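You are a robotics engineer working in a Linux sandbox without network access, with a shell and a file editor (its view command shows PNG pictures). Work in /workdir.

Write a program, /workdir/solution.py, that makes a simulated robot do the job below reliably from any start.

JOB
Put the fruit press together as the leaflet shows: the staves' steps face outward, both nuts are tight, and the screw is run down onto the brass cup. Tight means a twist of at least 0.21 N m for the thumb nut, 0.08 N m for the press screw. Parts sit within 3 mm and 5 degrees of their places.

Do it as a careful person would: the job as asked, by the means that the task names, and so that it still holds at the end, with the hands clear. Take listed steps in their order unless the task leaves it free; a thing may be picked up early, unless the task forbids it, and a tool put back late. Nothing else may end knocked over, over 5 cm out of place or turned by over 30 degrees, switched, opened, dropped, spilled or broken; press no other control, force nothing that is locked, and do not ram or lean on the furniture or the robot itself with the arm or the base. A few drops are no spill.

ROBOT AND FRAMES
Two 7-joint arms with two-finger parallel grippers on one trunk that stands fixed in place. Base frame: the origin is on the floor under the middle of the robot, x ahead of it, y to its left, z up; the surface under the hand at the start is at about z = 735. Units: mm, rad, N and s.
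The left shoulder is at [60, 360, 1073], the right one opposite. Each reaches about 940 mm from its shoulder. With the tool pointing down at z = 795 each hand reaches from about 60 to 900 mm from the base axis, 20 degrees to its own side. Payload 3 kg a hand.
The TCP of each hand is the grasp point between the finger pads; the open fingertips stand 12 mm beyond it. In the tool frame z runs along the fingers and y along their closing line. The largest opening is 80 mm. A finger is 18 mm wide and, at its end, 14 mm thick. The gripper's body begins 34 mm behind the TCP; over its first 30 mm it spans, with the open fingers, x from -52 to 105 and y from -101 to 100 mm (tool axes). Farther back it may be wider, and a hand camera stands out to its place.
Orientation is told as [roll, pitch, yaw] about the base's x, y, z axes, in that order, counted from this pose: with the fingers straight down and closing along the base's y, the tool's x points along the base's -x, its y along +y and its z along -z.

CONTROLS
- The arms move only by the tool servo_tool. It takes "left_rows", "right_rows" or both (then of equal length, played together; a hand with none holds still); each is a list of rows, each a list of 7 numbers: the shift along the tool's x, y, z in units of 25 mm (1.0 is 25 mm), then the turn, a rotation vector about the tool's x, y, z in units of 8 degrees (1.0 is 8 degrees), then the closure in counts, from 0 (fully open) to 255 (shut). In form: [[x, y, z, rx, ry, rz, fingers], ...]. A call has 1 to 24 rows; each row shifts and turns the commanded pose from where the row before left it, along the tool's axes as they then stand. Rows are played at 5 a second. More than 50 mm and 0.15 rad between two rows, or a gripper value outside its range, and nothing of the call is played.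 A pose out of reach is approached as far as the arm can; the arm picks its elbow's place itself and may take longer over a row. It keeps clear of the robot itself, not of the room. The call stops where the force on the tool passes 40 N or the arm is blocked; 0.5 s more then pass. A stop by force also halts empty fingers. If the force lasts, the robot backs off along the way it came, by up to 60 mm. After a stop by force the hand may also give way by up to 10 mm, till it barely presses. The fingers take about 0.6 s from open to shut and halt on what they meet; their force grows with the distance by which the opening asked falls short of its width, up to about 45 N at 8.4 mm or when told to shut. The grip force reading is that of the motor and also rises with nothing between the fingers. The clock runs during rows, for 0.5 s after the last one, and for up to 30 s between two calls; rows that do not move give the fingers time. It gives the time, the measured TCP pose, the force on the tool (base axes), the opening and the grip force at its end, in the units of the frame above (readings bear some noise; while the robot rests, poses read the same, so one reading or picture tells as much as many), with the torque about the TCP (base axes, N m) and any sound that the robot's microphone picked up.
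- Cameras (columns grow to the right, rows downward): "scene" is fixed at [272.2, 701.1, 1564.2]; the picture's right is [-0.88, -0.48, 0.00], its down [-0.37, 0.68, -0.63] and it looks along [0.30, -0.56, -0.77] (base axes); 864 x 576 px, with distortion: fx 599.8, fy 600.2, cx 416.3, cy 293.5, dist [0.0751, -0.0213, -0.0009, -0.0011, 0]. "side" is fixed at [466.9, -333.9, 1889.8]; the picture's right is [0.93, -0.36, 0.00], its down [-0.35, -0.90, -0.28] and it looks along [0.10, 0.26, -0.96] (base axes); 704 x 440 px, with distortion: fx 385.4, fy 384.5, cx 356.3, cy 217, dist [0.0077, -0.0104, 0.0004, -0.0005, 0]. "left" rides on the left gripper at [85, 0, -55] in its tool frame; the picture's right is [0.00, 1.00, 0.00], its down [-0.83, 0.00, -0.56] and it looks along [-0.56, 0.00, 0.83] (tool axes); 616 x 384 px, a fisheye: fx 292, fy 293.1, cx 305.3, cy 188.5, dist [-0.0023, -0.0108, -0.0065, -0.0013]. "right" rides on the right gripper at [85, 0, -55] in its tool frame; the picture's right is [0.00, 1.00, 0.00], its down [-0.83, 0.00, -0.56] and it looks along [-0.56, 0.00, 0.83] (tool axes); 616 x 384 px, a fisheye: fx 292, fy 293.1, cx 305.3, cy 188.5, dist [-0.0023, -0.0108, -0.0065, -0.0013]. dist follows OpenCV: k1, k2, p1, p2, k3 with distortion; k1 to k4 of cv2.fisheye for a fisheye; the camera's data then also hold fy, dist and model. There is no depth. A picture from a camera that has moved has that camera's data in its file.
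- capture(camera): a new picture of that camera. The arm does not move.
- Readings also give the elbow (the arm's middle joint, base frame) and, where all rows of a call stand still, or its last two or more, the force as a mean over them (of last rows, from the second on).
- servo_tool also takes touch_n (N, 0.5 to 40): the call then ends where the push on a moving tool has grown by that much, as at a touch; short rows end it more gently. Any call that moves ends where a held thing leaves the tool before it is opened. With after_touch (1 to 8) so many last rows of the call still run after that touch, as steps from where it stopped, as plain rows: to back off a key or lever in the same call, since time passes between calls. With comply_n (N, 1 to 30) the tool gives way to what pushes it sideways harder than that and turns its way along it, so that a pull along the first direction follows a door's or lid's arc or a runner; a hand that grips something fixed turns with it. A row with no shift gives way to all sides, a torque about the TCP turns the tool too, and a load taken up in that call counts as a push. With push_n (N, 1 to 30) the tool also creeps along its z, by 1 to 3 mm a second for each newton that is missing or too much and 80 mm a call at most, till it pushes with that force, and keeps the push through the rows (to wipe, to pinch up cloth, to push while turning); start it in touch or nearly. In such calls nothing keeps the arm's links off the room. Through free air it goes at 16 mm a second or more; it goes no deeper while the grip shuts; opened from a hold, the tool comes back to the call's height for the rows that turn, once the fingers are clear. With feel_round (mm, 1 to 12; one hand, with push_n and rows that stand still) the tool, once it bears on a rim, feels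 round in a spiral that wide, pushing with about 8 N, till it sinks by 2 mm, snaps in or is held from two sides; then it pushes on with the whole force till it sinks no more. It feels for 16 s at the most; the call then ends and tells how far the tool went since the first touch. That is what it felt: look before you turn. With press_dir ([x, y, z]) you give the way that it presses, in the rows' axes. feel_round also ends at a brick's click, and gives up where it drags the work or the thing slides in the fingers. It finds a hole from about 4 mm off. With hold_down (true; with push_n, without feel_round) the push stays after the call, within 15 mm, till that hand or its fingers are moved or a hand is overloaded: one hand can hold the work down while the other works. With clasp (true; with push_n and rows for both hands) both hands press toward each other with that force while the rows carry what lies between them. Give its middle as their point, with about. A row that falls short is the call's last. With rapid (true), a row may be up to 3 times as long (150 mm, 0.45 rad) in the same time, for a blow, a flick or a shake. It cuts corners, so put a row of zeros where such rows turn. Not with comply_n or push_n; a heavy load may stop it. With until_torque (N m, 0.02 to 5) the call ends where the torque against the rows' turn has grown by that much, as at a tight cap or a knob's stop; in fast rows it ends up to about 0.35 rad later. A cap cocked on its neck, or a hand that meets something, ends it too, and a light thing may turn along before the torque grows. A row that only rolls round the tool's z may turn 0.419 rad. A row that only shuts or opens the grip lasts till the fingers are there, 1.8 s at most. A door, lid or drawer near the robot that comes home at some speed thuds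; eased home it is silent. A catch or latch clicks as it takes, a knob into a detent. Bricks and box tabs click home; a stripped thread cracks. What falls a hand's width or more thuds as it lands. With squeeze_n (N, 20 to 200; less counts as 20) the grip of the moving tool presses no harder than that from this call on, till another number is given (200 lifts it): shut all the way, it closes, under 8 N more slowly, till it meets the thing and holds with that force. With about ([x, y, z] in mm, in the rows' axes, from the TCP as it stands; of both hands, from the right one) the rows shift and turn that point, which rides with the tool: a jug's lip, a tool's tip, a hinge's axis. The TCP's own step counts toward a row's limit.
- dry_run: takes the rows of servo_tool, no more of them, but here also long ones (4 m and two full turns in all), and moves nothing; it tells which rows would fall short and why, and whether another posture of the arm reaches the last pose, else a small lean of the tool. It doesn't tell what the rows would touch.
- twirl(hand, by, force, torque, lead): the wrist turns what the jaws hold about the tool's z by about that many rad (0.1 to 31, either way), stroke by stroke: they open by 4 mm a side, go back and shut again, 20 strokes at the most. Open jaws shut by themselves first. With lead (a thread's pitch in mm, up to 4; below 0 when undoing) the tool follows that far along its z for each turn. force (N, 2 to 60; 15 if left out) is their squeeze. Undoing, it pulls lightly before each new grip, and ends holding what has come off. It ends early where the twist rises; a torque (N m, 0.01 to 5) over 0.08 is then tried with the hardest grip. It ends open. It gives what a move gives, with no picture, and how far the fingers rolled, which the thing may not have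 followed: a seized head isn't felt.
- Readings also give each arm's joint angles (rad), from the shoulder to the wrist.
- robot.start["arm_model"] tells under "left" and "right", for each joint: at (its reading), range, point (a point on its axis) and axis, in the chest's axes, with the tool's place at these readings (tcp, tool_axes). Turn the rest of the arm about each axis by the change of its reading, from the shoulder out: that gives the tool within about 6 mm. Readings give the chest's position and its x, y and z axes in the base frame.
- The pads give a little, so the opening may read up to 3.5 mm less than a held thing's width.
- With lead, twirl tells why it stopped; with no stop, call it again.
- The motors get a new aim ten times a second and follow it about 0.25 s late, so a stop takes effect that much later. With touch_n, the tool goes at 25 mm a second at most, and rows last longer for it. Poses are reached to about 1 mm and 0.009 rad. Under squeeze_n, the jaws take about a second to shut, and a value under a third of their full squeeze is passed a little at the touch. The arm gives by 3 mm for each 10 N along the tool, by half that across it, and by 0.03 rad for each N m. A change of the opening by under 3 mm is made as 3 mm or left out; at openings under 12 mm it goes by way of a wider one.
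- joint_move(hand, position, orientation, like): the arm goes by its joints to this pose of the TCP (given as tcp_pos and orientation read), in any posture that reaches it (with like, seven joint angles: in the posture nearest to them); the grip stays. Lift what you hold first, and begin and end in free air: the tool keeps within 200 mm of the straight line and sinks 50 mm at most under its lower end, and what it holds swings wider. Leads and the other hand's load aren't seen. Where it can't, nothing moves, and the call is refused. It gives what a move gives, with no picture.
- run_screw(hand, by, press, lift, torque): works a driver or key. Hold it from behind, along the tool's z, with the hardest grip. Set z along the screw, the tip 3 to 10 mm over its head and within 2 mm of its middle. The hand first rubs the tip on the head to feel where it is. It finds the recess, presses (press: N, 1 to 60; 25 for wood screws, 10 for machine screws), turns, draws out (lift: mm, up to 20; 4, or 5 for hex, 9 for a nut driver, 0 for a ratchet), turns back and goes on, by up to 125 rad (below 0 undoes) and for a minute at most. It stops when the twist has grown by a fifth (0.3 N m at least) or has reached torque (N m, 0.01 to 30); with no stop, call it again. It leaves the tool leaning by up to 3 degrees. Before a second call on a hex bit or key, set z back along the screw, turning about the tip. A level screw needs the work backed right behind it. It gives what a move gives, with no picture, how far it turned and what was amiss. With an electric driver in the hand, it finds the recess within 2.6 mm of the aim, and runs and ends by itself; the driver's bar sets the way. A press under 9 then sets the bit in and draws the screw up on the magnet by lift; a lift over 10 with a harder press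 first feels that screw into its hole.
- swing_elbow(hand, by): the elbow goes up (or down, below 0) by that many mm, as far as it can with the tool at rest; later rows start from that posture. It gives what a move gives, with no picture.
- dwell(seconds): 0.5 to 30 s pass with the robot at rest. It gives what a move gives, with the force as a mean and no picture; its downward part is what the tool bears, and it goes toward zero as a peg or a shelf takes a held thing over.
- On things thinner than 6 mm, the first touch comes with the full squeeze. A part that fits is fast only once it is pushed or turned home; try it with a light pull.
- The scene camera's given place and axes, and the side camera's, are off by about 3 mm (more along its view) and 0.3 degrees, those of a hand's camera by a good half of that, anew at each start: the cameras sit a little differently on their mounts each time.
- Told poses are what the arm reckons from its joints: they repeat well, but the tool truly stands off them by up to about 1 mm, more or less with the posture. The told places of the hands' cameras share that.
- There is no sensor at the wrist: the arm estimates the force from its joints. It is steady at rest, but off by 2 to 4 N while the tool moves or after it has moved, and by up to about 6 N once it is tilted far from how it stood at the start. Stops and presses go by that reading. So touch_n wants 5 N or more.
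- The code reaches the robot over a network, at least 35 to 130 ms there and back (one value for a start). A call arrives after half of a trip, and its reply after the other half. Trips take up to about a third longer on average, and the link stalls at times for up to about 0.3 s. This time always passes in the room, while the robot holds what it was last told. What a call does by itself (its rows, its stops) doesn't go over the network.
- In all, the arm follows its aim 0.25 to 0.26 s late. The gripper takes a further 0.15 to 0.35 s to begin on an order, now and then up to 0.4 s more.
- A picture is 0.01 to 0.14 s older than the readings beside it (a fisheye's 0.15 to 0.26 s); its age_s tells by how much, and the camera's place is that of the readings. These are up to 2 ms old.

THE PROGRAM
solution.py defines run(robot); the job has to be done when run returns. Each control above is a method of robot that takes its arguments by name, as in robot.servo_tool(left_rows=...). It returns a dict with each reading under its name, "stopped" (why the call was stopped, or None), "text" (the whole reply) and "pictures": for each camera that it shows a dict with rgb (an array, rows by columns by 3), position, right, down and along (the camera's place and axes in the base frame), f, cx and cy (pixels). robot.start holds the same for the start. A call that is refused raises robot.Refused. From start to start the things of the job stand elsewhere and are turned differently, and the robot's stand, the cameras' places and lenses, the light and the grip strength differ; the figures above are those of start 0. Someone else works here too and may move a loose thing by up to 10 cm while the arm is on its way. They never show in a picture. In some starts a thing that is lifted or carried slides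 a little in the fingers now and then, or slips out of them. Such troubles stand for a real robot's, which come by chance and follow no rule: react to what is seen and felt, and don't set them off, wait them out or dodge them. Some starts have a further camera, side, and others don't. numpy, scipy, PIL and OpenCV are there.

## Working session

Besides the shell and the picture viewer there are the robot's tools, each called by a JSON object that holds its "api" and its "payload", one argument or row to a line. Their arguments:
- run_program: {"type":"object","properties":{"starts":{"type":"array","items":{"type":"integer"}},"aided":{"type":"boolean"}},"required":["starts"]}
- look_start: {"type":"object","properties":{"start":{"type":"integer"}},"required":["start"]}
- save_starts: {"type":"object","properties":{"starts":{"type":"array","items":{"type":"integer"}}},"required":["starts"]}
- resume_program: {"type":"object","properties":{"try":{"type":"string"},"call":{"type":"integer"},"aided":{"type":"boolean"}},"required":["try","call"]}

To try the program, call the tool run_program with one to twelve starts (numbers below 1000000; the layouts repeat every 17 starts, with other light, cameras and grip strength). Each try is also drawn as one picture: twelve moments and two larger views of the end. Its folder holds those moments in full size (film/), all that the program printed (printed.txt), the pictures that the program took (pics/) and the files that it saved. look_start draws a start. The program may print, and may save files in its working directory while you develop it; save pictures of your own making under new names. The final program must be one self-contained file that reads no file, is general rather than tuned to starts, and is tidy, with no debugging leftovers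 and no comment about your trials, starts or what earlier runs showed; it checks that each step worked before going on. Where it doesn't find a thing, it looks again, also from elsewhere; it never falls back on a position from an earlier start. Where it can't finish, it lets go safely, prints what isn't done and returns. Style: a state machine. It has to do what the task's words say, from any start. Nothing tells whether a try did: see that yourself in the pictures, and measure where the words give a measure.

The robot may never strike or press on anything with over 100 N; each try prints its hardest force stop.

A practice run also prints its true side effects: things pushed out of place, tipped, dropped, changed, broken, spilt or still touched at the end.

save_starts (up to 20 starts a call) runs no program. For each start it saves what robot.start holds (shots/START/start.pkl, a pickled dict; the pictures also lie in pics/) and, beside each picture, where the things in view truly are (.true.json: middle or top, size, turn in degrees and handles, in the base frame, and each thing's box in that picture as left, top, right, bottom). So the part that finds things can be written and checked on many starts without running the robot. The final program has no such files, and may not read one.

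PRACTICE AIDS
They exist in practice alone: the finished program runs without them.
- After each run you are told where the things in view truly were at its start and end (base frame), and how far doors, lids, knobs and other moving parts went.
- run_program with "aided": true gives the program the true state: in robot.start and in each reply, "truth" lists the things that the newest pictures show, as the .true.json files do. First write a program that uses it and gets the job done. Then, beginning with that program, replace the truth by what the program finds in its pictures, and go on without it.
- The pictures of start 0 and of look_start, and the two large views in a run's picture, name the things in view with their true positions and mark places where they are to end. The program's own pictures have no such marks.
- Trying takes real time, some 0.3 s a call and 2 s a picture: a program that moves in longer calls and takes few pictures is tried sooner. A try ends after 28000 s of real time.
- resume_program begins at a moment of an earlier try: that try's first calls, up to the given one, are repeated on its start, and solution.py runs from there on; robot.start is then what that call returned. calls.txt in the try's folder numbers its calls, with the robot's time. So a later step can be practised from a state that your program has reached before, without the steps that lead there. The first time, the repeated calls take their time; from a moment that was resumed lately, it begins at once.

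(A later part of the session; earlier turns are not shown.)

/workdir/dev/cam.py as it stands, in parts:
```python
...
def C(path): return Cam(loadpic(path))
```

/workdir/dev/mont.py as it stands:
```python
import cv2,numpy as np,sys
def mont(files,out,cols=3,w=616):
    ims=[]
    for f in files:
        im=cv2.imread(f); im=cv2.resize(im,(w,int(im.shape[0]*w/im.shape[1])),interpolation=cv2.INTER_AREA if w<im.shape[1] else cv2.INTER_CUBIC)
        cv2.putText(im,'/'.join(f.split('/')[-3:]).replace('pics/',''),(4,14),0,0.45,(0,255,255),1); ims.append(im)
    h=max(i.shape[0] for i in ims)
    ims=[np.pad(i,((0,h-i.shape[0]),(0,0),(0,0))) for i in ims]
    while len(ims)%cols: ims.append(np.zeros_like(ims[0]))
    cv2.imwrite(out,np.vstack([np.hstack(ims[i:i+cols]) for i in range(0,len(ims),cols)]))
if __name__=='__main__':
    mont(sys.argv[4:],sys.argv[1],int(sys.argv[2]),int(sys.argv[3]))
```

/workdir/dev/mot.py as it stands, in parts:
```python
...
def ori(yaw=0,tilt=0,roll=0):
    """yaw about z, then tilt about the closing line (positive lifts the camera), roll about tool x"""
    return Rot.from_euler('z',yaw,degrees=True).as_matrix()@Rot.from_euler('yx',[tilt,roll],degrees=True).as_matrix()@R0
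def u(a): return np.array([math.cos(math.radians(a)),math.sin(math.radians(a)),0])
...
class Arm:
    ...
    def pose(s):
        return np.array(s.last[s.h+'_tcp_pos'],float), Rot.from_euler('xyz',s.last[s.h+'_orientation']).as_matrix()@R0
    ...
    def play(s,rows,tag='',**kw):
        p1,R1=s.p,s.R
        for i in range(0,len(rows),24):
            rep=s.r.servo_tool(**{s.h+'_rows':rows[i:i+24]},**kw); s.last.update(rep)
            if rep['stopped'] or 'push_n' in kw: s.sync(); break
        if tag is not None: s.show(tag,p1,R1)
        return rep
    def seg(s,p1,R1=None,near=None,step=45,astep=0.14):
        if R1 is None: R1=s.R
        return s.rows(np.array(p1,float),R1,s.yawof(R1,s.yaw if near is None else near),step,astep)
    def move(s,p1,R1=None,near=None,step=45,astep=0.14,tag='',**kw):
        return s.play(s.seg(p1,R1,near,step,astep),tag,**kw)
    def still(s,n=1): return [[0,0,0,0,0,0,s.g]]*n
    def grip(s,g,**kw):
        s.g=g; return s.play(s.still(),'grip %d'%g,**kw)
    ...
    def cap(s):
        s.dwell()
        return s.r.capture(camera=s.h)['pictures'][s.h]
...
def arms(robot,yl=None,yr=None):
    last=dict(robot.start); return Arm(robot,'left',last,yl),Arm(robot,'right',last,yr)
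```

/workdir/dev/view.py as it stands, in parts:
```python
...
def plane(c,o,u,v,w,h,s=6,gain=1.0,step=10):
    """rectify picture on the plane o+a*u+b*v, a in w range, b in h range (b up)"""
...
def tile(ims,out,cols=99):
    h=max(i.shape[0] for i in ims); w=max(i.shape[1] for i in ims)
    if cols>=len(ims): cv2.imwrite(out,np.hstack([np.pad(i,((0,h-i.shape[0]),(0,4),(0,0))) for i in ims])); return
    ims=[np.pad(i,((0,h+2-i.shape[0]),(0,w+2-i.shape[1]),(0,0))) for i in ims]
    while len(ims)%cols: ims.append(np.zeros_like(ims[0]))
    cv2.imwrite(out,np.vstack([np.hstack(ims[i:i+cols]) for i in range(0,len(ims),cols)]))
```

View /workdir/out/a.png

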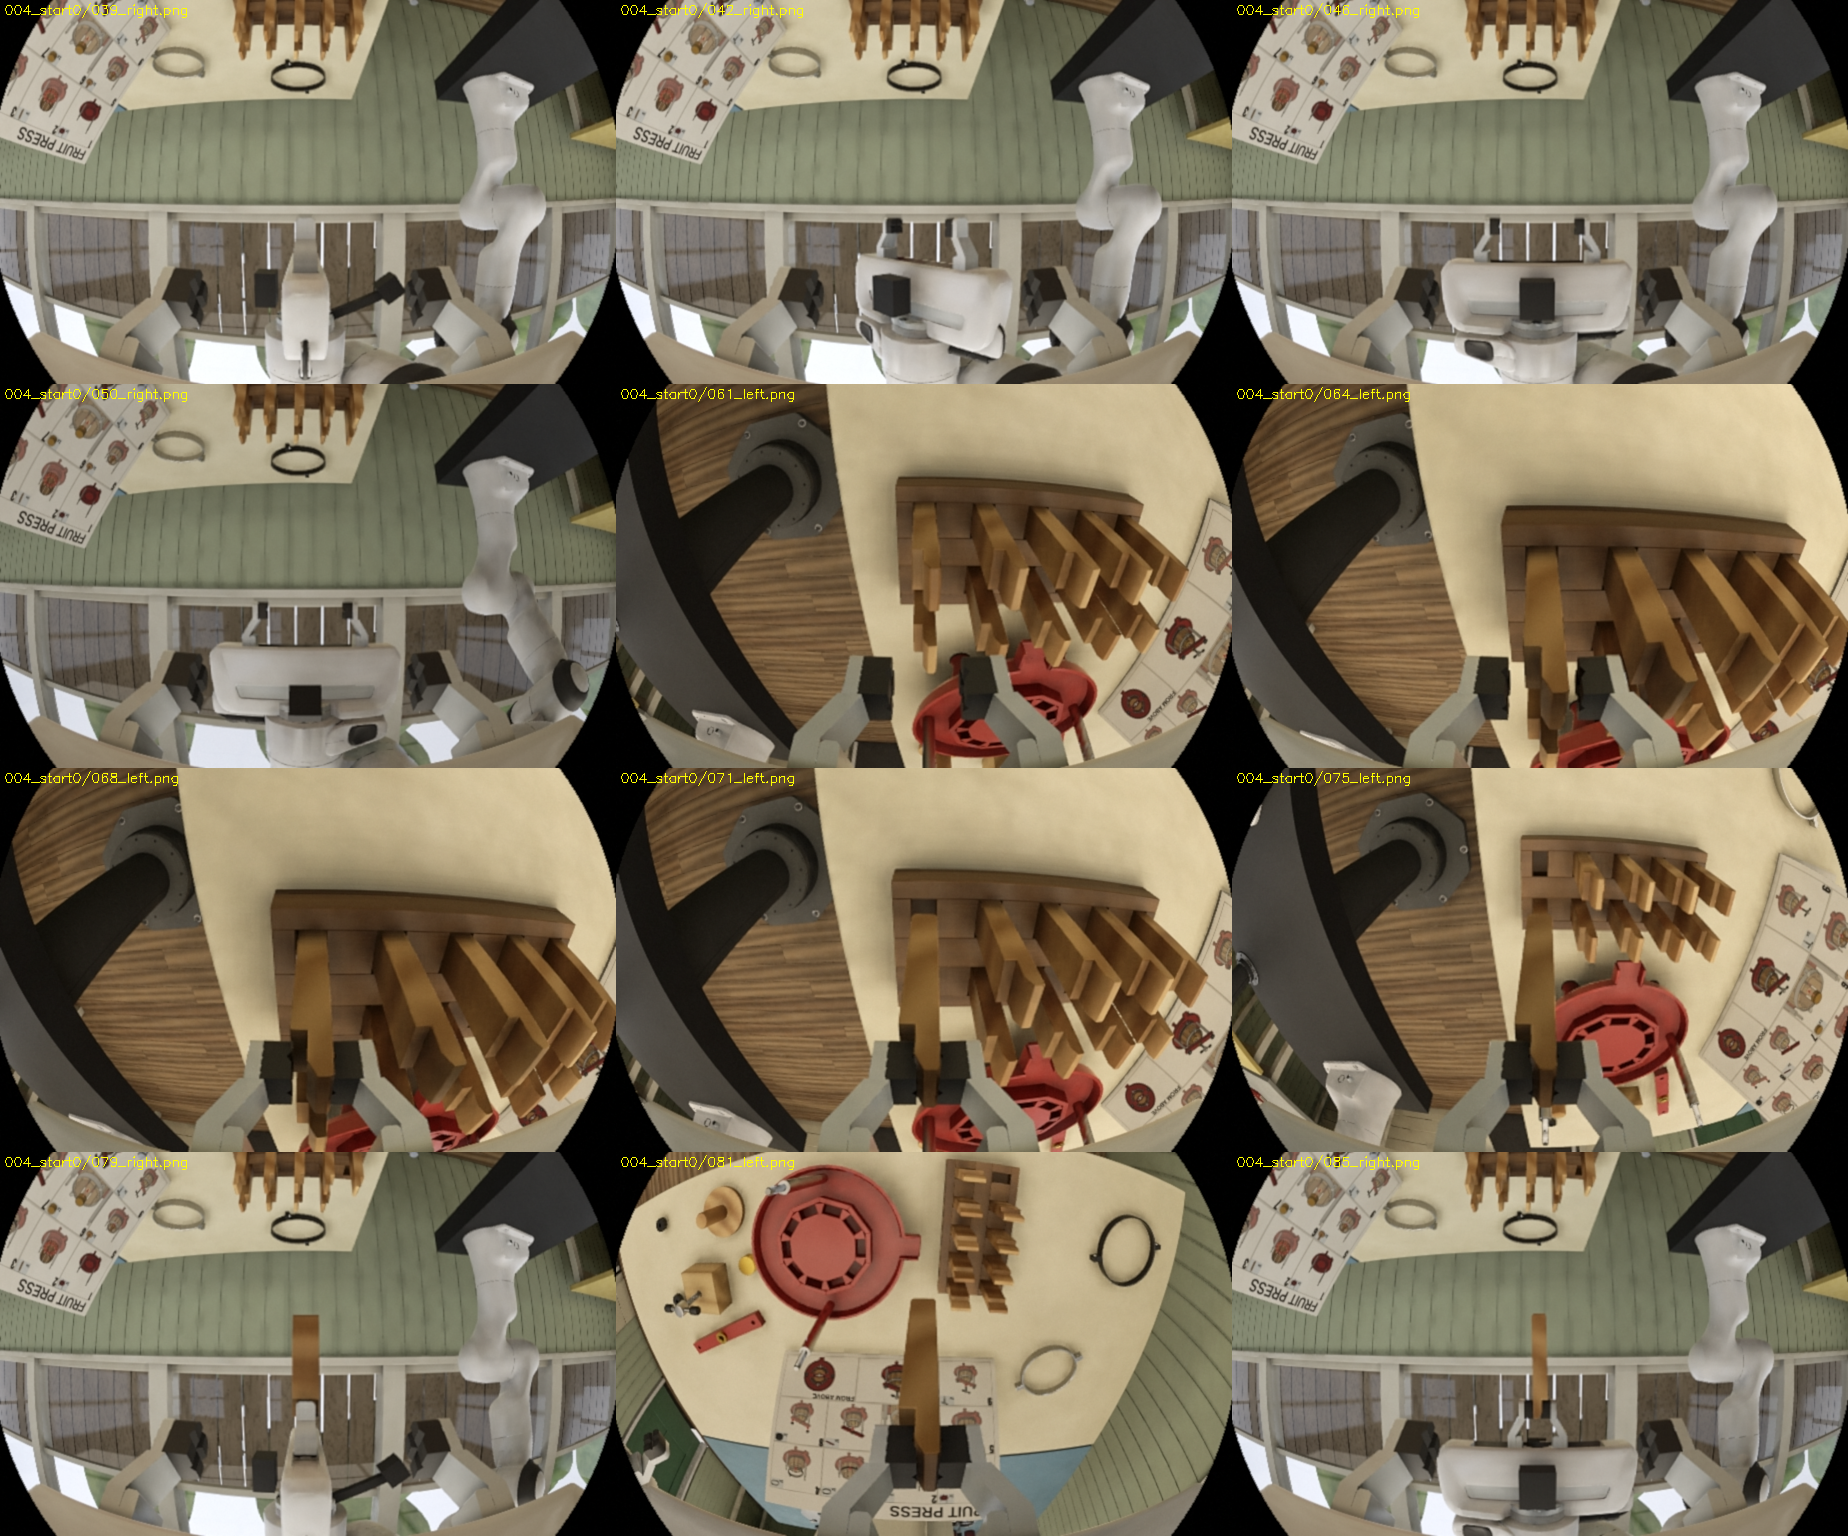

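```bash
cd /workdir/dev && cat > t.py <<'EOF'
from view import *
c=C('../runs/004_start0/pics/039_right.png')
a=plane(c,[560,40,1100],[1,0,0],[0,0,1],(-125,80),(-25,150),s=4,gain=1.3)
c=C('../runs/004_start0/pics/046_right.png')
b=plane(c,[560,40-15,1100],[1,0,0],[0,0,1],(-125,125),(-25,150),s=4,gain=1.3)
tile([a,b],'../out/a.png')
EOF
python3 t.py
```

```text
(no output)
```

View /workdir/out/a.png

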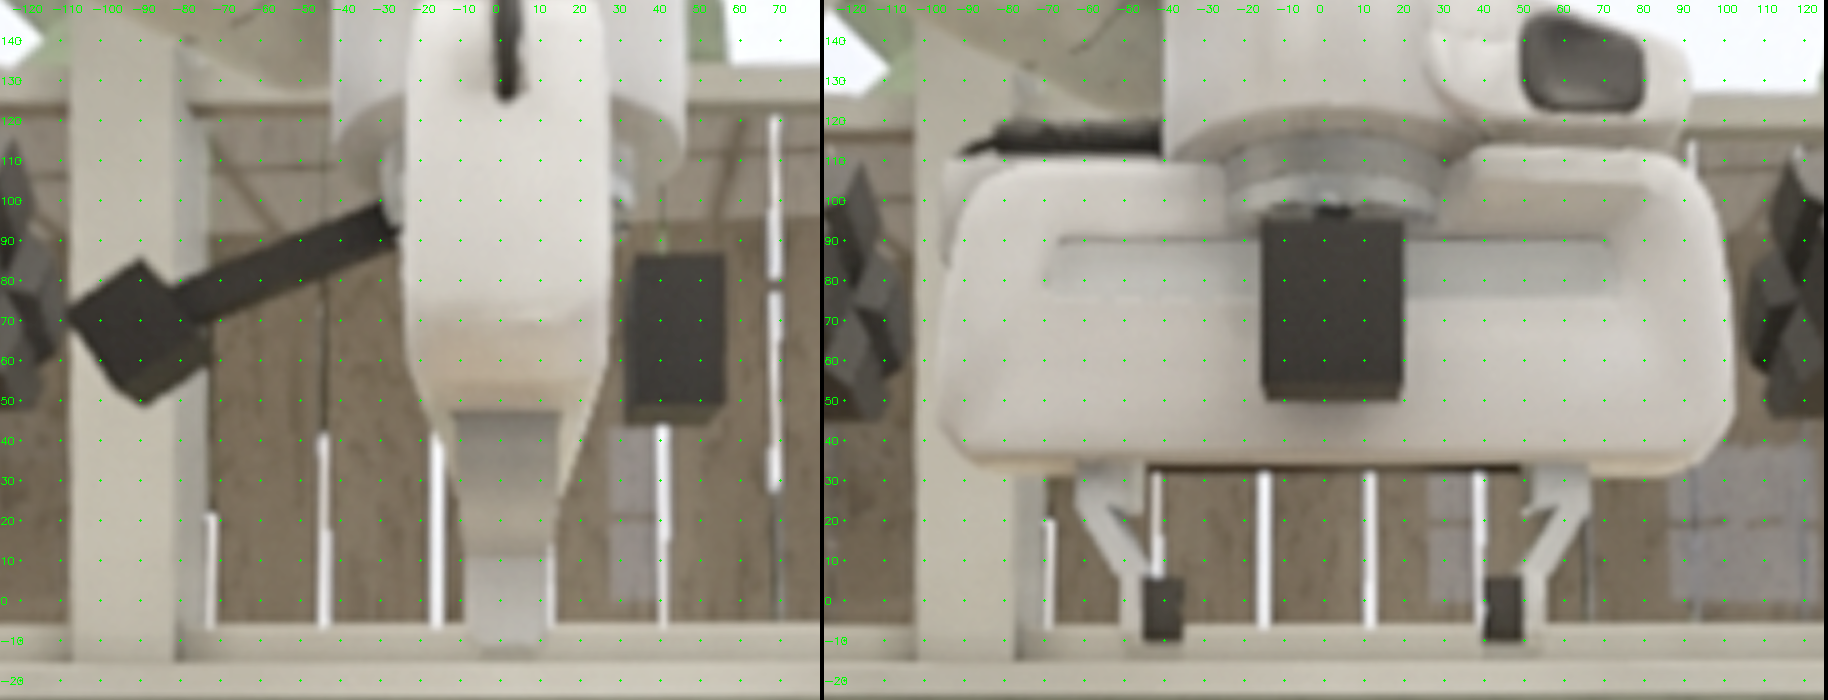

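```bash
cd /workdir && cat dev/mot.py > solution.py; cat >> solution.py <<'EOF'
B=np.array([580.8,-122.2,0]); by=-3.5
def wrapL(y): return (y+231)%360-231
def staves(L):
    st=[(487,129),(529,127),(571,125),(613,123),(655,121),(485,78),(527,76),(568,74),(610,72),(652,69)]
    for i,(k,fl) in enumerate([(18,1),(54,1),(198,1),(234,1),(270,0),(90,0),(126,0),(162,0),(306,0),(342,0)]):
        phi=by+k; yp=87 if fl else -93
        sh=4 if k%180 in(18,162) else 0
        s=np.array([*st[i],838.5])+3*u(-3)+sh*ori(yp)[:,0]
        L.g=178
        L.play(L.seg([s[0],s[1],980],ori(yp),yp)+L.seg(s+Z*25)+L.seg(s,step=10)+L.still(1),tag=None)
        L.g=255; L.play(L.still(),tag=None)
        y=wrapL(phi-90 if fl else phi+90)
        t=B+53*u(phi)+sh*ori(y)[:,0]
        L.play(L.seg(s+Z*30,step=10)+L.seg(s+Z*215)+L.seg(t+Z*1053,ori(y),y)+L.seg(t+Z*902)+L.still(2),tag=None)
        rep=L.move(t+Z*870,step=3,touch_n=6,tag='down %d'%k)
        if L.pose()[0][2]>880:
            rep=L.play(L.still(2),'feel',push_n=10,feel_round=3)
        L.g=190
        L.play(L.still(3)+L.seg(L.p*[1,1,0]+Z*980),tag=None)
def hoop(L,c,a,ro,zf,put):
    y=wrapL(a); R=ori(y,20)
    g=np.array([*c,751])+(ro+13.5)*u(a)
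    L.g=160
    L.move(g+Z*240,R,y,tag=None)
    L.move(g+Z*60,tag=None); L.cap()
    L.move(g,step=10,touch_n=8); L.cap()
    L.grip(255); L.cap()
    L.move(g+Z*40,step=10); L.cap()
    L.move(g+Z*240)
    y=wrapL(put); t=B+(ro+13.5)*u(put)
    L.move(t+Z*991,ori(y,20),y); L.cap()
    L.move(t+Z*905); L.cap()
    L.move(t+Z*(zf+12),step=3,touch_n=5); L.cap()
def run(robot):
    L,R=arms(robot)
    R.move([400,-560,1100])
    staves(L)
    L.move([500,100,1050],ori(-60),-60); L.cap()
    hoop(L,(578,395),106-180,69,798,by+90)
EOF
python3 - <<'EOF'
exec(open('/workdir/dev/mot.py').read())
print(ori(0,20))
EOF
```

```text
[[-0.94  0.   -0.34]
 [ 0.    1.    0.  ]
 [ 0.34  0.   -0.94]]
```

{"api": "run_program", "payload": {
  "starts": [0],
  "aided": true
}}

```text
start 0: the program ran to its end; ended at 232 s after 89 calls; force stops 0; side effects: press hoop low is still touched; picture: runs/006_start0/film.png
truly, at the start (base frame, mm): press base middle [581.0, -112.0, 837.0], turned 177.0 degrees; stave middle [487.0, 129.0, 793.0], turned -93.0 degrees; stave middle [485.0, 78.0, 793.0], turned -93.0 degrees; stave middle [529.0, 127.0, 793.0], turned -93.0 degrees; stave middle [527.0, 76.0, 793.0], turned -93.0 degrees; stave middle [571.0, 125.0, 793.0], turned -93.0 degrees; stave middle [568.0, 74.0, 793.0], turned -93.0 degrees; stave middle [613.0, 123.0, 793.0], turned -93.0 degrees; stave middle [610.0, 72.0, 793.0], turned -93.0 degrees; stave middle [655.0, 121.0, 793.0], turned -93.0 degrees; stave middle [652.0, 69.0, 793.0], turned -93.0 degrees; wide hoop middle [578.0, 395.0, 743.0], turned 106.0 degrees; narrow hoop middle [853.0, 285.0, 743.0], turned 122.0 degrees; pressing plate middle [505.0, -325.0, 771.0], turned -95.0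 degrees; thrust cup middle [610.0, -289.0, 743.0], turned -116.0 degrees; press beam middle [754.0, -402.0, 748.0], turned -72.0 degrees
truly, at the end (base frame, mm): press base middle [581.0, -112.0, 837.0], turned 177.0 degrees; stave middle [634.0, -109.0, 830.0], turned 105.0 degrees; stave middle [584.0, -66.0, 830.0], turned 177.0 degrees; stave middle [616.0, -79.0, 830.0], turned 140.0 degrees; stave middle [550.0, -75.0, 830.0], turned -148.0 degrees; stave middle [526.0, -136.0, 830.0], turned -75.0 degrees; stave middle [528.0, -102.0, 830.0], turned -112.0 degrees; stave middle [545.0, -165.0, 830.0], turned -40.0 degrees; stave middle [611.0, -169.0, 830.0], turned 33.0 degrees; stave middle [577.0, -178.0, 830.0], turned -3.0 degrees; stave middle [632.0, -142.0, 830.0], turned 69.0 degrees; wide hoop middle [581.0, -122.0, 806.0], turned -93.0 degrees; narrow hoop middle [853.0, 285.0, 743.0], turned 122.0 degrees; pressing plate middle [505.0, -325.0, 771.0], turned -95.0 degrees; thrust cup middle [610.0, -289.0, 743.0], turned -116.0 degrees; press beam middle [754.0, -402.0, 748.0], turned -72.0 degrees
28.8 -145.3  875.7] err [0.2 0.  5.7] [ 0.2 -0.2  0.3] F [0.7, -0.8, 1.5] T [0.03, -0.08, -0.03] w 7.1 45.4
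      ["stopped in row 11 (left hand): the force on the tool changed by as much as was asked; the commanded pose now lies on the row's line, as far along as the tool got"]
l  t 197.8 at [ 500.3  101.3 1049.2] err [ 0.3  1.3 -0.8] [-0.5  0.1 -0.2] F [0.7, -1.8, -1.7] T [0.25, -0.25, -0.24] w 20.1 0.1
l dwell t 198.9 at [ 500.1  101.4 1049.4] err [ 0.1  1.4 -0.6] [-0.5  0.2  0. ] F [1.0, -1.9, -1.2] T [0.21, -0.22, -0.22] w 20.1 0.1
l dwell t 203.3 at [600.9 316.1 809.6] err [ 0.2  0.4 -1.4] [-0.1  0.1 -0.3] F [1.0, 0.6, -1.5] T [0.02, 0.15, -0.23] w 30.1 0.0
l  t 206.4 at [600.7 315.9 749.8] err [-0.   0.2 -1.2] [-0.2  0.1 -0.3] F [-0.1, -0.6, -1.6] T [0.15, -0.06, -0.17] w 30.1 0.0
l dwell t 207.5 at [600.8 316.1 749.8] err [ 0.1  0.4 -1.2] [-0.1  0.1 -0.3] F [-0.1, -0.6, -1.6] T [0.14, -0.05, -0.16] w 30.1 0.0
l grip 255 t 208.8 at [600.7 315.9 749.9] err [-0.   0.2 -1.1] [-0.2  0.1  0.1] F [-0.4, 0.7, -1.3] T [-0.06, -0.21, -0.21] w 9.7 45.1
l dwell t 209.9 at [600.8 315.8 749.9] err [ 0.1  0.1 -1.1] [-0.2  0.1 -0. ] F [0.9, 0.7, -1.4] T [0.12, -0.13, -0.27] w 9.7 45.4
l  t 211.4 at [600.8 316.2 789.7] err [ 0.1  0.5 -1.3] [-0.4 -0.  -0. ] F [0.1, 0.7, -4.4] T [0.05, -0.05, -0.32] w 9.7 44.5
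l dwell t 212.5 at [600.8 316.4 789.4] err [ 0.1  0.7 -1.6] [-0.4 -0.  -0. ] F [0.1, 1.0, -4.5] T [0.03, -0.05, -0.32] w 9.7 45.6
l  t 214.2 at [600.9 316.6 989.2] err [ 0.2  0.9 -1.8] [-0.2  0.1 -0.1] F [0.5, 0.9, -2.8] T [-0.09, -0.07, -0.29] w 9.7 44.8
l  t 219.3 at [585.9 -39.  990.6] err [ 0.1  0.9 -0.4] [ 0.3  0.3 -0.5] F [1.3, -1.1, -2.0] T [0.23, 0.13, -0.37] w 9.7 45.1
l dwell t 220.4 at [585.3 -38.6 990.8] err [-0.5  1.3 -0.2] [-0.3  0.3 -0. ] F [1.1, -1.5, -2.3] T [0.28, 0.09, -0.3] w 9.7 44.7
l  t 221.6 at [585.6 -39.3 904.4] err [-0.2  0.6 -0.6] [-0.3  0.3 -0. ] F [-0.2, -0.8, -1.6] T [0.37, -0.13, -0.07] w 9.7 44.6
l dwell t 222.7 at [585.8 -39.1 904.4] err [-0.   0.8 -0.6] [-0.3  0.3 -0. ] F [0.1, -1.4, -1.6] T [0.37, -0.05, -0.07] w 9.7 44.9
l  t 230.6 at [586.  -39.9 812.7] err [ 0.2 -0.   2.7] [-0.3  0.1 -0. ] F [1.0, -2.3, 1.2] T [0.5, 0.05, -0.25] w 9.7 44.6
      ["stopped in row 8 (left hand): the force on the tool changed by as much as was asked; the commanded pose now lies on the row's line, as far along as the tool got"]
l dwell t 231.7 at [586.  -39.9 812.7] err [0. 0. 0.] [0. 0. 0.] F [0.8, -2.1, 1.5] T [0.49, 0.04, -0.27] w 9.7 44.9
```

```bash
cd /workdir && cut -c1-200 runs/006_start0/printed.txt | grep -v "stopped in row" | head -32; python3 dev/mont.py out/a.png 3 616 runs/006_start0/pics/0[1-9]*_left.png; tail -5 runs/006_start0/calls.txt
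```

```text
r  t 2.8 at [ 400.6 -559.9 1100.7] err [0.6 0.1 0.7] [-0.1 -0.  -0. ] F [0.5, 2.2, 0.5] T [-0.34, 0.07, -0.02] w 80.1 0.0
l down 18 t 19.3 at [ 631.  -105.1  876.2] err [-0.1 -0.   6.2] [ 0.2 -0.2 -0.1] F [0.2, -0.3, 1.8] T [0.33, -0.13, -0.21] w 7.1 45.0
l down 54 t 38.4 at [615.  -81.4 892.9] err [ 0.5 -0.1 22.9] [-0.3  0.3  0.1] F [1.7, -0.7, 0.0] T [0.24, 0.11, -0.33] w 7.1 45.2
l feel t 46.1 at [612.  -81.5 874.7] err [ -3.   -0.1 -18.2] [ 1.3 -0.9 -0.3] F [0.9, -0.4, 0.8] T [0.13, -0.04, -0.11] w 7.1 45.0
l down 198 t 63.2 at [ 529.9 -139.7  875.6] err [-0.6 -0.4  5.6] [ 0.  -0.2  0.2] F [1.4, -0.8, 0.2] T [-0.03, 0.08, -0.01] w 7.1 45.2
l down 234 t 85.8 at [ 546.6 -163.   875.2] err [-0.5  0.1  5.2] [-0.2 -0.1 -0.2] F [0.5, -0.9, 1.2] T [0.2, -0.01, -0.09] w 7.1 44.9
l down 270 t 104.0 at [ 577.4 -175.4  875.6] err [-0.2 -0.3  5.6] [0.2 0.1 0.1] F [-1.0, -1.9, -0.1] T [0.22, -0.04, 0.01] w 7.1 44.6
l down 90 t 121.2 at [585.  -69.1 875.4] err [1.  0.2 5.4] [-0.  -0.1  0.1] F [0.2, -0.2, -0.5] T [0.13, -0.22, 0.01] w 7.1 44.7
l down 126 t 136.8 at [551.8 -76.8 876.1] err [-0.5  0.7  6.1] [ 0.2 -0.2 -0.2] F [0.8, -1.5, 1.5] T [0.17, 0.0, -0.06] w 7.1 45.0
l down 162 t 150.0 at [533.8 -98.7 892.9] err [ 0.8  0.4 22.9] [0.  0.4 0.3] F [0.8, -0.1, 0.3] T [0.0, 0.0, -0.28] w 7.1 44.6
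l feel t 154.7 at [ 532.8 -100.3  875.1] err [ -1.   -1.6 -17.8] [ 0.6 -0.1 -0.5] F [-1.7, -0.8, -1.2] T [0.14, -0.17, -0.23] w 7.1 44.7
l down 306 t 171.5 at [ 609.3 -167.2  875.5] err [ 0.  -0.3  5.5] [-0.2  0.  -0.1] F [1.3, -1.1, -0.9] T [0.11, 0.01, -0.22] w 7.1 45.0
l down 342 t 191.6 at [ 628.8 -145.3  875.7] err [0.2 0.  5.7] [ 0.2 -0.2  0.3] F [0.7, -0.8, 1.5] T [0.03, -0.08, -0.03] w 7.1 45.4
l  t 197.8 at [ 500.3  101.3 1049.2] err [ 0.3  1.3 -0.8] [-0.5  0.1 -0.2] F [0.7, -1.8, -1.7] T [0.25, -0.25, -0.24] w 20.1 0.1
l dwell t 198.9 at [ 500.1  101.4 1049.4] err [ 0.1  1.4 -0.6] [-0.5  0.2  0. ] F [1.0, -1.9, -1.2] T [0.21, -0.22, -0.22] w 20.1 0.1
l dwell t 203.3 at [600.9 316.1 809.6] err [ 0.2  0.4 -1.4] [-0.1  0.1 -0.3] F [1.0, 0.6, -1.5] T [0.02, 0.15, -0.23] w 30.1 0.0
l  t 206.4 at [600.7 315.9 749.8] err [-0.   0.2 -1.2] [-0.2  0.1 -0.3] F [-0.1, -0.6, -1.6] T [0.15, -0.06, -0.17] w 30.1 0.0
l dwell t 207.5 at [600.8 316.1 749.8] err [ 0.1  0.4 -1.2] [-0.1  0.1 -0.3] F [-0.1, -0.6, -1.6] T [0.14, -0.05, -0.16] w 30.1 0.0
l grip 255 t 208.8 at [600.7 315.9 749.9] err [-0.   0.2 -1.1] [-0.2  0.1  0.1] F [-0.4, 0.7, -1.3] T [-0.06, -0.21, -0.21] w 9.7 45.1
l dwell t 209.9 at [600.8 315.8 749.9] err [ 0.1  0.1 -1.1] [-0.2  0.1 -0. ] F [0.9, 0.7, -1.4] T [0.12, -0.13, -0.27] w 9.7 45.4
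l  t 211.4 at [600.8 316.2 789.7] err [ 0.1  0.5 -1.3] [-0.4 -0.  -0. ] F [0.1, 0.7, -4.4] T [0.05, -0.05, -0.32] w 9.7 44.5
l dwell t 212.5 at [600.8 316.4 789.4] err [ 0.1  0.7 -1.6] [-0.4 -0.  -0. ] F [0.1, 1.0, -4.5] T [0.03, -0.05, -0.32] w 9.7 45.6
l  t 214.2 at [600.9 316.6 989.2] err [ 0.2  0.9 -1.8] [-0.2  0.1 -0.1] F [0.5, 0.9, -2.8] T [-0.09, -0.07, -0.29] w 9.7 44.8
l  t 219.3 at [585.9 -39.  990.6] err [ 0.1  0.9 -0.4] [ 0.3  0.3 -0.5] F [1.3, -1.1, -2.0] T [0.23, 0.13, -0.37] w 9.7 45.1
l dwell t 220.4 at [585.3 -38.6 990.8] err [-0.5  1.3 -0.2] [-0.3  0.3 -0. ] F [1.1, -1.5, -2.3] T [0.28, 0.09, -0.3] w 9.7 44.7
l  t 221.6 at [585.6 -39.3 904.4] err [-0.2  0.6 -0.6] [-0.3  0.3 -0. ] F [-0.2, -0.8, -1.6] T [0.37, -0.13, -0.07] w 9.7 44.6
l dwell t 222.7 at [585.8 -39.1 904.4] err [-0.   0.8 -0.6] [-0.3  0.3 -0. ] F [0.1, -1.4, -1.6] T [0.37, -0.05, -0.07] w 9.7 44.9
l  t 230.6 at [586.  -39.9 812.7] err [ 0.2 -0.   2.7] [-0.3  0.1 -0. ] F [1.0, -2.3, 1.2] T [0.5, 0.05, -0.25] w 9.7 44.6
l dwell t 231.7 at [586.  -39.9 812.7] err [0. 0. 0.] [0. 0. 0.] F [0.8, -2.1, 1.5] T [0.49, 0.04, -0.27] w 9.7 44.9
85 222.8 s capture
86 228.2 s servo_tool
87 230.6 s servo_tool
88 231.7 s dwell
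89 231.8 s capture
```

View /workdir/out/a.png

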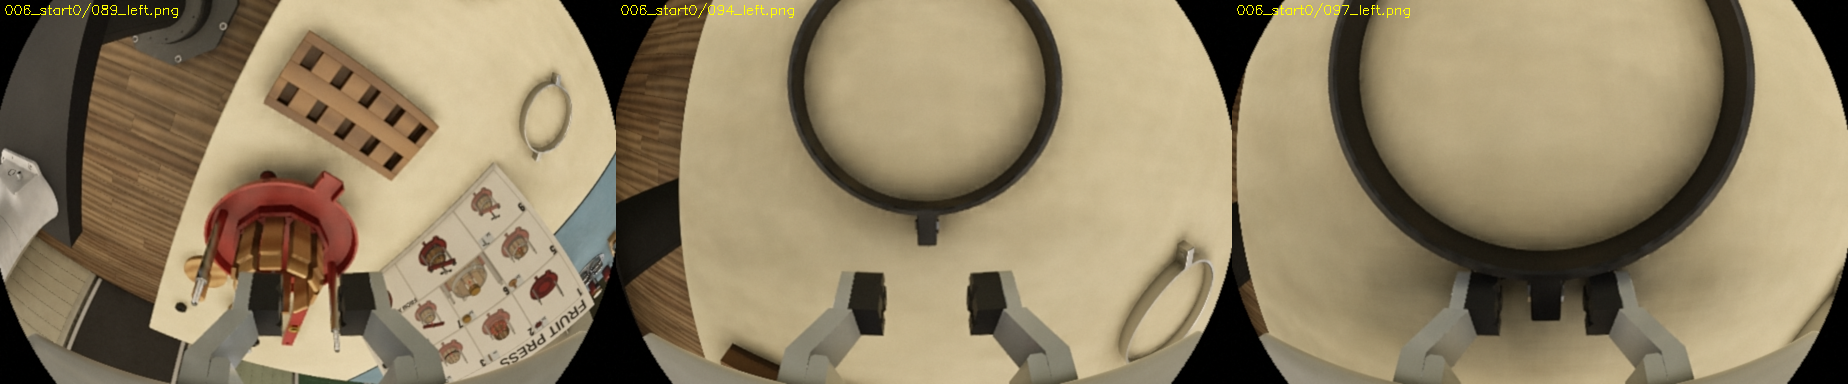

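```bash
cd /workdir && cat dev/mot.py > solution.py; cat >> solution.py <<'EOF'
B=np.array([580.8,-122.2,0]); by=-3.5
def wrapL(y): return (y+231)%360-231
def wrapR(y): return (y+111)%360-111
def hoop(L,c,a,ro,zf,put):
    y=wrapL(a); R=ori(y,20)
    g=np.array([*c,751])+(ro+13.5)*u(a)
    L.g=160
    L.move(g+Z*240,R,y,tag=None)
    L.move(g+Z*100,tag=None); L.cap()
    L.move(g+Z*30,tag=None)
    L.move(g,step=10,touch_n=8)
    L.grip(255)
    L.move(g+Z*240)
    y=wrapL(put); t=B+(ro+13.5)*u(put)
    L.move(t+Z*991,ori(y,20),y)
    L.move(t+Z*905); L.cap()
    L.move(t+Z*(zf+12),step=3,touch_n=5); L.cap()
    L.grip(170); L.move(L.p*[1,1,0]+Z*1000); L.cap()
def run(robot):
    L,R=arms(robot)
    L.g=255; L.grip(170); L.move(L.p*[1,1,0]+Z*1000); L.cap()
    hoop(L,(853,285),122,63,862,by+90)
    L.move([400,450,1100],ori(0),0)
    # plate
    p=np.array([505,-325,800.]); y=by+55
    R.g=100
    R.move(p+Z*200,ori(y),y); R.move(p+Z*80); R.cap(); R.move(p,step=20); R.grip(255); R.move(p+Z*230); R.cap()
    R.move(B+Z*1030); R.move(B+Z*955); R.cap(); R.move(B+Z*850,step=5,touch_n=6); R.cap(); R.grip(150); R.move(B+Z*1000); R.cap()
    p=np.array([610,-289,749.])
    R.g=60
    R.move(p+Z*250); R.move(p+Z*80); R.cap(); R.move(p,step=20); R.grip(255); R.move(p+Z*250); R.cap()
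    R.move(B+Z*1000); R.move(B+Z*905); R.cap(); R.move(B+Z*860,step=3,touch_n=6); R.cap()
EOF
```

```text
(no output)
```

{"api": "resume_program", "payload": {
  "try": "006_start0",
  "call": 88,
  "aided": true
}}

```text
start 0: the program ran to its end; ended at 310 s after 60 calls; force stops 1, the hardest at 40 N; side effects: press cup is still touched; picture: runs/007_start0/film.png
truly, at the start (base frame, mm): press base middle [581.0, -112.0, 837.0], turned 177.0 degrees; stave middle [487.0, 129.0, 793.0], turned -93.0 degrees; stave middle [485.0, 78.0, 793.0], turned -93.0 degrees; stave middle [529.0, 127.0, 793.0], turned -93.0 degrees; stave middle [527.0, 76.0, 793.0], turned -93.0 degrees; stave middle [571.0, 125.0, 793.0], turned -93.0 degrees; stave middle [568.0, 74.0, 793.0], turned -93.0 degrees; stave middle [613.0, 123.0, 793.0], turned -93.0 degrees; stave middle [610.0, 72.0, 793.0], turned -93.0 degrees; stave middle [655.0, 121.0, 793.0], turned -93.0 degrees; stave middle [652.0, 69.0, 793.0], turned -93.0 degrees; wide hoop middle [578.0, 395.0, 743.0], turned 106.0 degrees; narrow hoop middle [853.0, 285.0, 743.0], turned 122.0 degrees; pressing plate middle [505.0, -325.0, 771.0], turned -95.0 degrees; thrust cup middle [610.0, -289.0, 743.0], turned -116.0 degrees; press beam middle [754.0, -402.0, 748.0], turned -72.0 degrees
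truly, at the end (base frame, mm): press base middle [581.0, -112.0, 837.0], turned 177.0 degrees; stave middle [634.0, -108.0, 830.0], turned 105.0 degrees; stave middle [584.0, -66.0, 830.0], turned 177.0 degrees; stave middle [616.0, -79.0, 830.0], turned 140.0 degrees; stave middle [550.0, -75.0, 830.0], turned -147.0 degrees; stave middle [526.0, -136.0, 830.0], turned -75.0 degrees; stave middle [528.0, -102.0, 830.0], turned -112.0 degrees; stave middle [545.0, -165.0, 830.0], turned -40.0 degrees; stave middle [611.0, -169.0, 830.0], turned 32.0 degrees; stave middle [577.0, -178.0, 830.0], turned -3.0 degrees; stave middle [632.0, -142.0, 830.0], turned 69.0 degrees; wide hoop middle [581.0, -122.0, 806.0], turned -93.0 degrees; narrow hoop middle [580.0, -121.0, 870.0], turned 86.0 degrees; pressing plate middle [580.0, -121.0, 834.0], turned -95.0 degrees; thrust cup middle [579.0, -124.0, 878.0], turned -117.0 degrees; press beam middle [754.0, -402.0, 748.0], turned -72.0 degrees
r [-0.6  0.   0.7] [0. 0. 0.] F [1.4, 1.4, -0.2] T [-0.18, 0.26, -0.13] w 33.0 0.1
r dwell t 291.8 at [ 580.2 -122.1 1000.2] err [-0.6  0.1  0.2] [0. 0. 0.] F [1.4, 1.3, -0.4] T [-0.18, 0.25, -0.14] w 33.0 0.1
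r  t 293.4 at [ 610.3 -287.9  999.3] err [0.3 1.1 0.3] [0.2 0.1 0.1] F [0.6, 1.2, -0.5] T [-0.19, 0.1, -0.23] w 60.9 0.0
r  t 294.9 at [ 610.7 -288.2  829.3] err [0.7 0.8 0.3] [-0.1  0.1 -0. ] F [0.3, -0.9, 1.2] T [-0.03, -0.02, -0.11] w 60.9 0.0
r dwell t 296.0 at [ 610.5 -288.1  829.5] err [0.5 0.9 0.5] [0. 0. 0.] F [0.1, -0.8, 1.4] T [-0.06, -0.03, -0.12] w 60.9 0.0
r  t 297.7 at [ 610.5 -287.4  761.2] err [ 0.5  1.6 12.2] [ 0.1  0.1 -0. ] F [0.3, -0.1, 2.0] T [-0.11, 0.11, -0.13] w 60.9 0.1
      ['stops so far: 1, the hardest at 40 N', 'stopped in row 4 (right hand): the force on the tool passed its limit at 40 N (the readings are from after the stop); the commanded pose is now the measured one']
r grip 255 t 299.4 at [ 610.4 -287.4  761.2] err [-0.1  0.   0. ] [0. 0. 0.] F [-0.1, -0.2, 1.1] T [-0.09, 0.06, -0.12] w 33.8 44.7
      ['stops so far: 1, the hardest at 40 N']
r  t 301.2 at [ 610.1 -289.3  999.1] err [ 0.1 -0.3  0.1] [-0.1  0.2 -0. ] F [1.3, 0.6, -1.5] T [-0.24, 0.07, -0.42] w 33.8 45.5
      ['stops so far: 1, the hardest at 40 N']
r dwell t 302.3 at [ 610.  -288.9  998.9] err [ 0.   0.1 -0.1] [-0.1  0.1 -0. ] F [1.3, 0.7, -1.1] T [-0.27, 0.07, -0.4] w 33.8 45.1
      ['stops so far: 1, the hardest at 40 N']
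r  t 304.6 at [ 581.3 -123.   999.4] err [ 0.5 -0.8 -0.6] [-0.1  0.1 -0. ] F [-0.2, 0.2, -1.2] T [-0.03, 0.2, -0.09] w 33.8 45.4
      ['stops so far: 1, the hardest at 40 N']
r  t 305.8 at [ 581.1 -123.4  904.1] err [ 0.3 -1.2 -0.9] [-0.1  0.1 -0. ] F [0.0, 1.3, 1.7] T [-0.22, 0.08, -0.15] w 33.8 45.3
      ['stops so far: 1, the hardest at 40 N']
r dwell t 306.9 at [ 580.3 -123.6  904.3] err [-0.5 -1.4 -0.7] [-0.1  0.1 -0. ] F [0.6, 0.4, 1.2] T [-0.08, 0.12, -0.11] w 33.8 45.0
      ['stops so far: 1, the hardest at 40 N']
r  t 308.7 at [ 580.5 -123.6  895.8] err [-0.3 -1.4 35.8] [-0.1  0.1 -0. ] F [-0.3, -0.5, -0.1] T [-0.1, 0.0, -0.16] w 33.8 44.8
      ['stops so far: 1, the hardest at 40 N', "stopped in row 5 (right hand): the force on the tool changed by as much as was asked; the commanded pose now lies on the row's line, as far along as the tool got"]
r dwell t 309.8 at [ 580.6 -123.6  895.9] err [0.1 0.  0.1] [0. 0. 0.] F [-0.3, -0.3, 0.0] T [-0.13, 0.0, -0.16] w 33.8 45.2
      ['stops so far: 1, the hardest at 40 N']
```

```bash
cd /workdir && cut -c1-170 runs/007_start0/printed.txt | grep -v "stops so far: 1, the hardest at 40 N'\]" | grep -v dwell | head -40; python3 dev/mont.py out/a.png 3 616 $(ls runs/007_start0/pics/*.png | grep -v 000_)
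```

```text
l grip 170 t 232.9 at [585.7 -39.9 813. ] err [0. 0. 0.] [0. 0. 0.] F [0.3, -2.2, 1.4] T [0.36, 0.07, -0.25] w 26.7 0.0
l  t 234.5 at [ 584.8  -40.2 1000.1] err [-0.9 -0.3  0.1] [ 0.1 -0.1  0. ] F [0.5, -1.3, 0.4] T [0.41, -0.16, -0.26] w 26.7 0.0
l  t 245.4 at [813.4 348.8 752.3] err [ 0.9 -1.1  1.3] [ 0.2  0.1 -0. ] F [1.2, -1.4, 1.7] T [0.39, 0.02, -0.15] w 29.8 0.1
l grip 255 t 246.6 at [813.4 348.7 752.3] err [ 0.9 -1.2  1.3] [ 0.2  0.1 -0.1] F [0.2, -1.1, 2.1] T [0.34, -0.16, -0.16] w 9.7 44.9
l  t 248.4 at [813.4 349.  992.1] err [ 0.9 -0.9  1.1] [0.4 0.4 0. ] F [0.2, -2.0, -2.0] T [0.37, -0.11, -0.3] w 9.7 45.4
l  t 251.2 at [585.  -46.5 991.2] err [-0.5 -0.7  0.2] [ 0.1 -0.1 -0.2] F [1.3, -1.9, -1.5] T [0.56, 0.09, -0.26] w 9.7 44.9
l  t 252.2 at [585.1 -46.4 905.3] err [-0.4 -0.6  0.3] [-0.  -0.1 -0.2] F [1.3, -0.5, -1.2] T [0.32, 0.18, -0.12] w 9.7 45.2
l  t 256.4 at [585.3 -46.2 879.2] err [-0.2 -0.4  5.2] [-0.  -0.1 -0.2] F [0.2, -2.0, 0.5] T [0.43, -0.1, -0.13] w 9.7 44.4
      ["stopped in row 11 (left hand): the force on the tool changed by as much as was asked; the commanded pose now lies on the row's line, as far along as the tool got"
l grip 170 t 258.8 at [584.9 -44.9 879.4] err [-0.4  1.3  0.2] [0. 0. 0.] F [1.2, -1.4, -0.7] T [0.28, -0.03, -0.17] w 26.7 0.0
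l  t 260.0 at [584.9 -46.3 999.6] err [-0.4 -0.1 -0.4] [ 0.1 -0.   0. ] F [-0.2, -2.1, -0.1] T [0.3, -0.1, -0.18] w 26.7 0.0
l  t 264.2 at [ 397.9  449.6 1100.2] err [-2.1 -0.4  0.2] [-0.1  0.  -0.1] F [-0.1, -1.3, -0.5] T [0.28, -0.18, -0.26] w 26.7 0.1
r  t 267.0 at [ 503.6 -326.1 1000.3] err [-1.4 -1.1  0.3] [-0.1  0.1 -0.1] F [0.5, -0.6, 0.3] T [-0.13, 0.07, -0.16] w 49.0 0.0
r  t 268.9 at [ 503.3 -326.2  880.7] err [-1.7 -1.2  0.7] [ 0.   0.  -0.1] F [1.2, 1.5, 0.8] T [-0.36, 0.2, -0.22] w 49.0 0.2
r  t 271.5 at [ 503.6 -326.2  799.8] err [-1.4 -1.2 -0.2] [-0.1  0.1 -0.1] F [1.8, 0.0, 0.7] T [-0.1, 0.18, -0.18] w 49.0 0.1
r grip 255 t 273.2 at [ 503.5 -326.2  799.9] err [-1.5 -1.2 -0.1] [-0.1  0.1 -0.1] F [1.9, 0.4, 0.6] T [-0.07, 0.22, -0.18] w 26.9 45.1
r  t 275.0 at [ 503.5 -326.5 1030. ] err [-1.5 -1.5  0. ] [-0.1  0.1 -0.1] F [1.7, -0.2, 0.2] T [-0.16, -0.03, -0.19] w 26.9 44.9
r  t 278.6 at [ 580.  -123.4 1029.5] err [-0.8 -1.2 -0.5] [ 0.   0.  -0.1] F [-0.1, 0.1, -0.7] T [0.03, -0.09, -0.11] w 26.9 44.8
r  t 280.4 at [ 580.1 -122.4  955.1] err [-0.7 -0.2  0.1] [ 0.   0.  -0.1] F [0.6, 0.6, -0.3] T [0.04, 0.06, -0.09] w 26.9 44.5
r  t 286.3 at [ 579.9 -122.9  862.8] err [-0.9 -0.7 12.8] [ 0.   0.  -0.1] F [0.8, -0.5, 0.9] T [-0.16, 0.14, -0.17] w 26.9 45.2
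      ["stopped in row 20 (right hand): the force on the tool changed by as much as was asked; the commanded pose now lies on the row's line, as far along as the tool got
r grip 150 t 289.2 at [ 579.9 -122.9  862.7] err [ 0.   0.  -0.1] [0. 0. 0.] F [0.6, -0.5, 0.7] T [-0.19, 0.11, -0.16] w 33.0 0.0
r  t 290.7 at [ 580.2 -122.2 1000.7] err [-0.6  0.   0.7] [0. 0. 0.] F [1.4, 1.4, -0.2] T [-0.18, 0.26, -0.13] w 33.0 0.1
r  t 293.4 at [ 610.3 -287.9  999.3] err [0.3 1.1 0.3] [0.2 0.1 0.1] F [0.6, 1.2, -0.5] T [-0.19, 0.1, -0.23] w 60.9 0.0
r  t 294.9 at [ 610.7 -288.2  829.3] err [0.7 0.8 0.3] [-0.1  0.1 -0. ] F [0.3, -0.9, 1.2] T [-0.03, -0.02, -0.11] w 60.9 0.0
r  t 297.7 at [ 610.5 -287.4  761.2] err [ 0.5  1.6 12.2] [ 0.1  0.1 -0. ] F [0.3, -0.1, 2.0] T [-0.11, 0.11, -0.13] w 60.9 0.1
      ['stops so far: 1, the hardest at 40 N', 'stopped in row 4 (right hand): the force on the tool passed its limit at 40 N (the readings are from after the stop); the 
r grip 255 t 299.4 at [ 610.4 -287.4  761.2] err [-0.1  0.   0. ] [0. 0. 0.] F [-0.1, -0.2, 1.1] T [-0.09, 0.06, -0.12] w 33.8 44.7
r  t 301.2 at [ 610.1 -289.3  999.1] err [ 0.1 -0.3  0.1] [-0.1  0.2 -0. ] F [1.3, 0.6, -1.5] T [-0.24, 0.07, -0.42] w 33.8 45.5
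r  t 304.6 at [ 581.3 -123.   999.4] err [ 0.5 -0.8 -0.6] [-0.1  0.1 -0. ] F [-0.2, 0.2, -1.2] T [-0.03, 0.2, -0.09] w 33.8 45.4
r  t 305.8 at [ 581.1 -123.4  904.1] err [ 0.3 -1.2 -0.9] [-0.1  0.1 -0. ] F [0.0, 1.3, 1.7] T [-0.22, 0.08, -0.15] w 33.8 45.3
r  t 308.7 at [ 580.5 -123.6  895.8] err [-0.3 -1.4 35.8] [-0.1  0.1 -0. ] F [-0.3, -0.5, -0.1] T [-0.1, 0.0, -0.16] w 33.8 44.8
      ['stops so far: 1, the hardest at 40 N', "stopped in row 5 (right hand): the force on the tool changed by as much as was asked; the commanded pose now lies on the r
```

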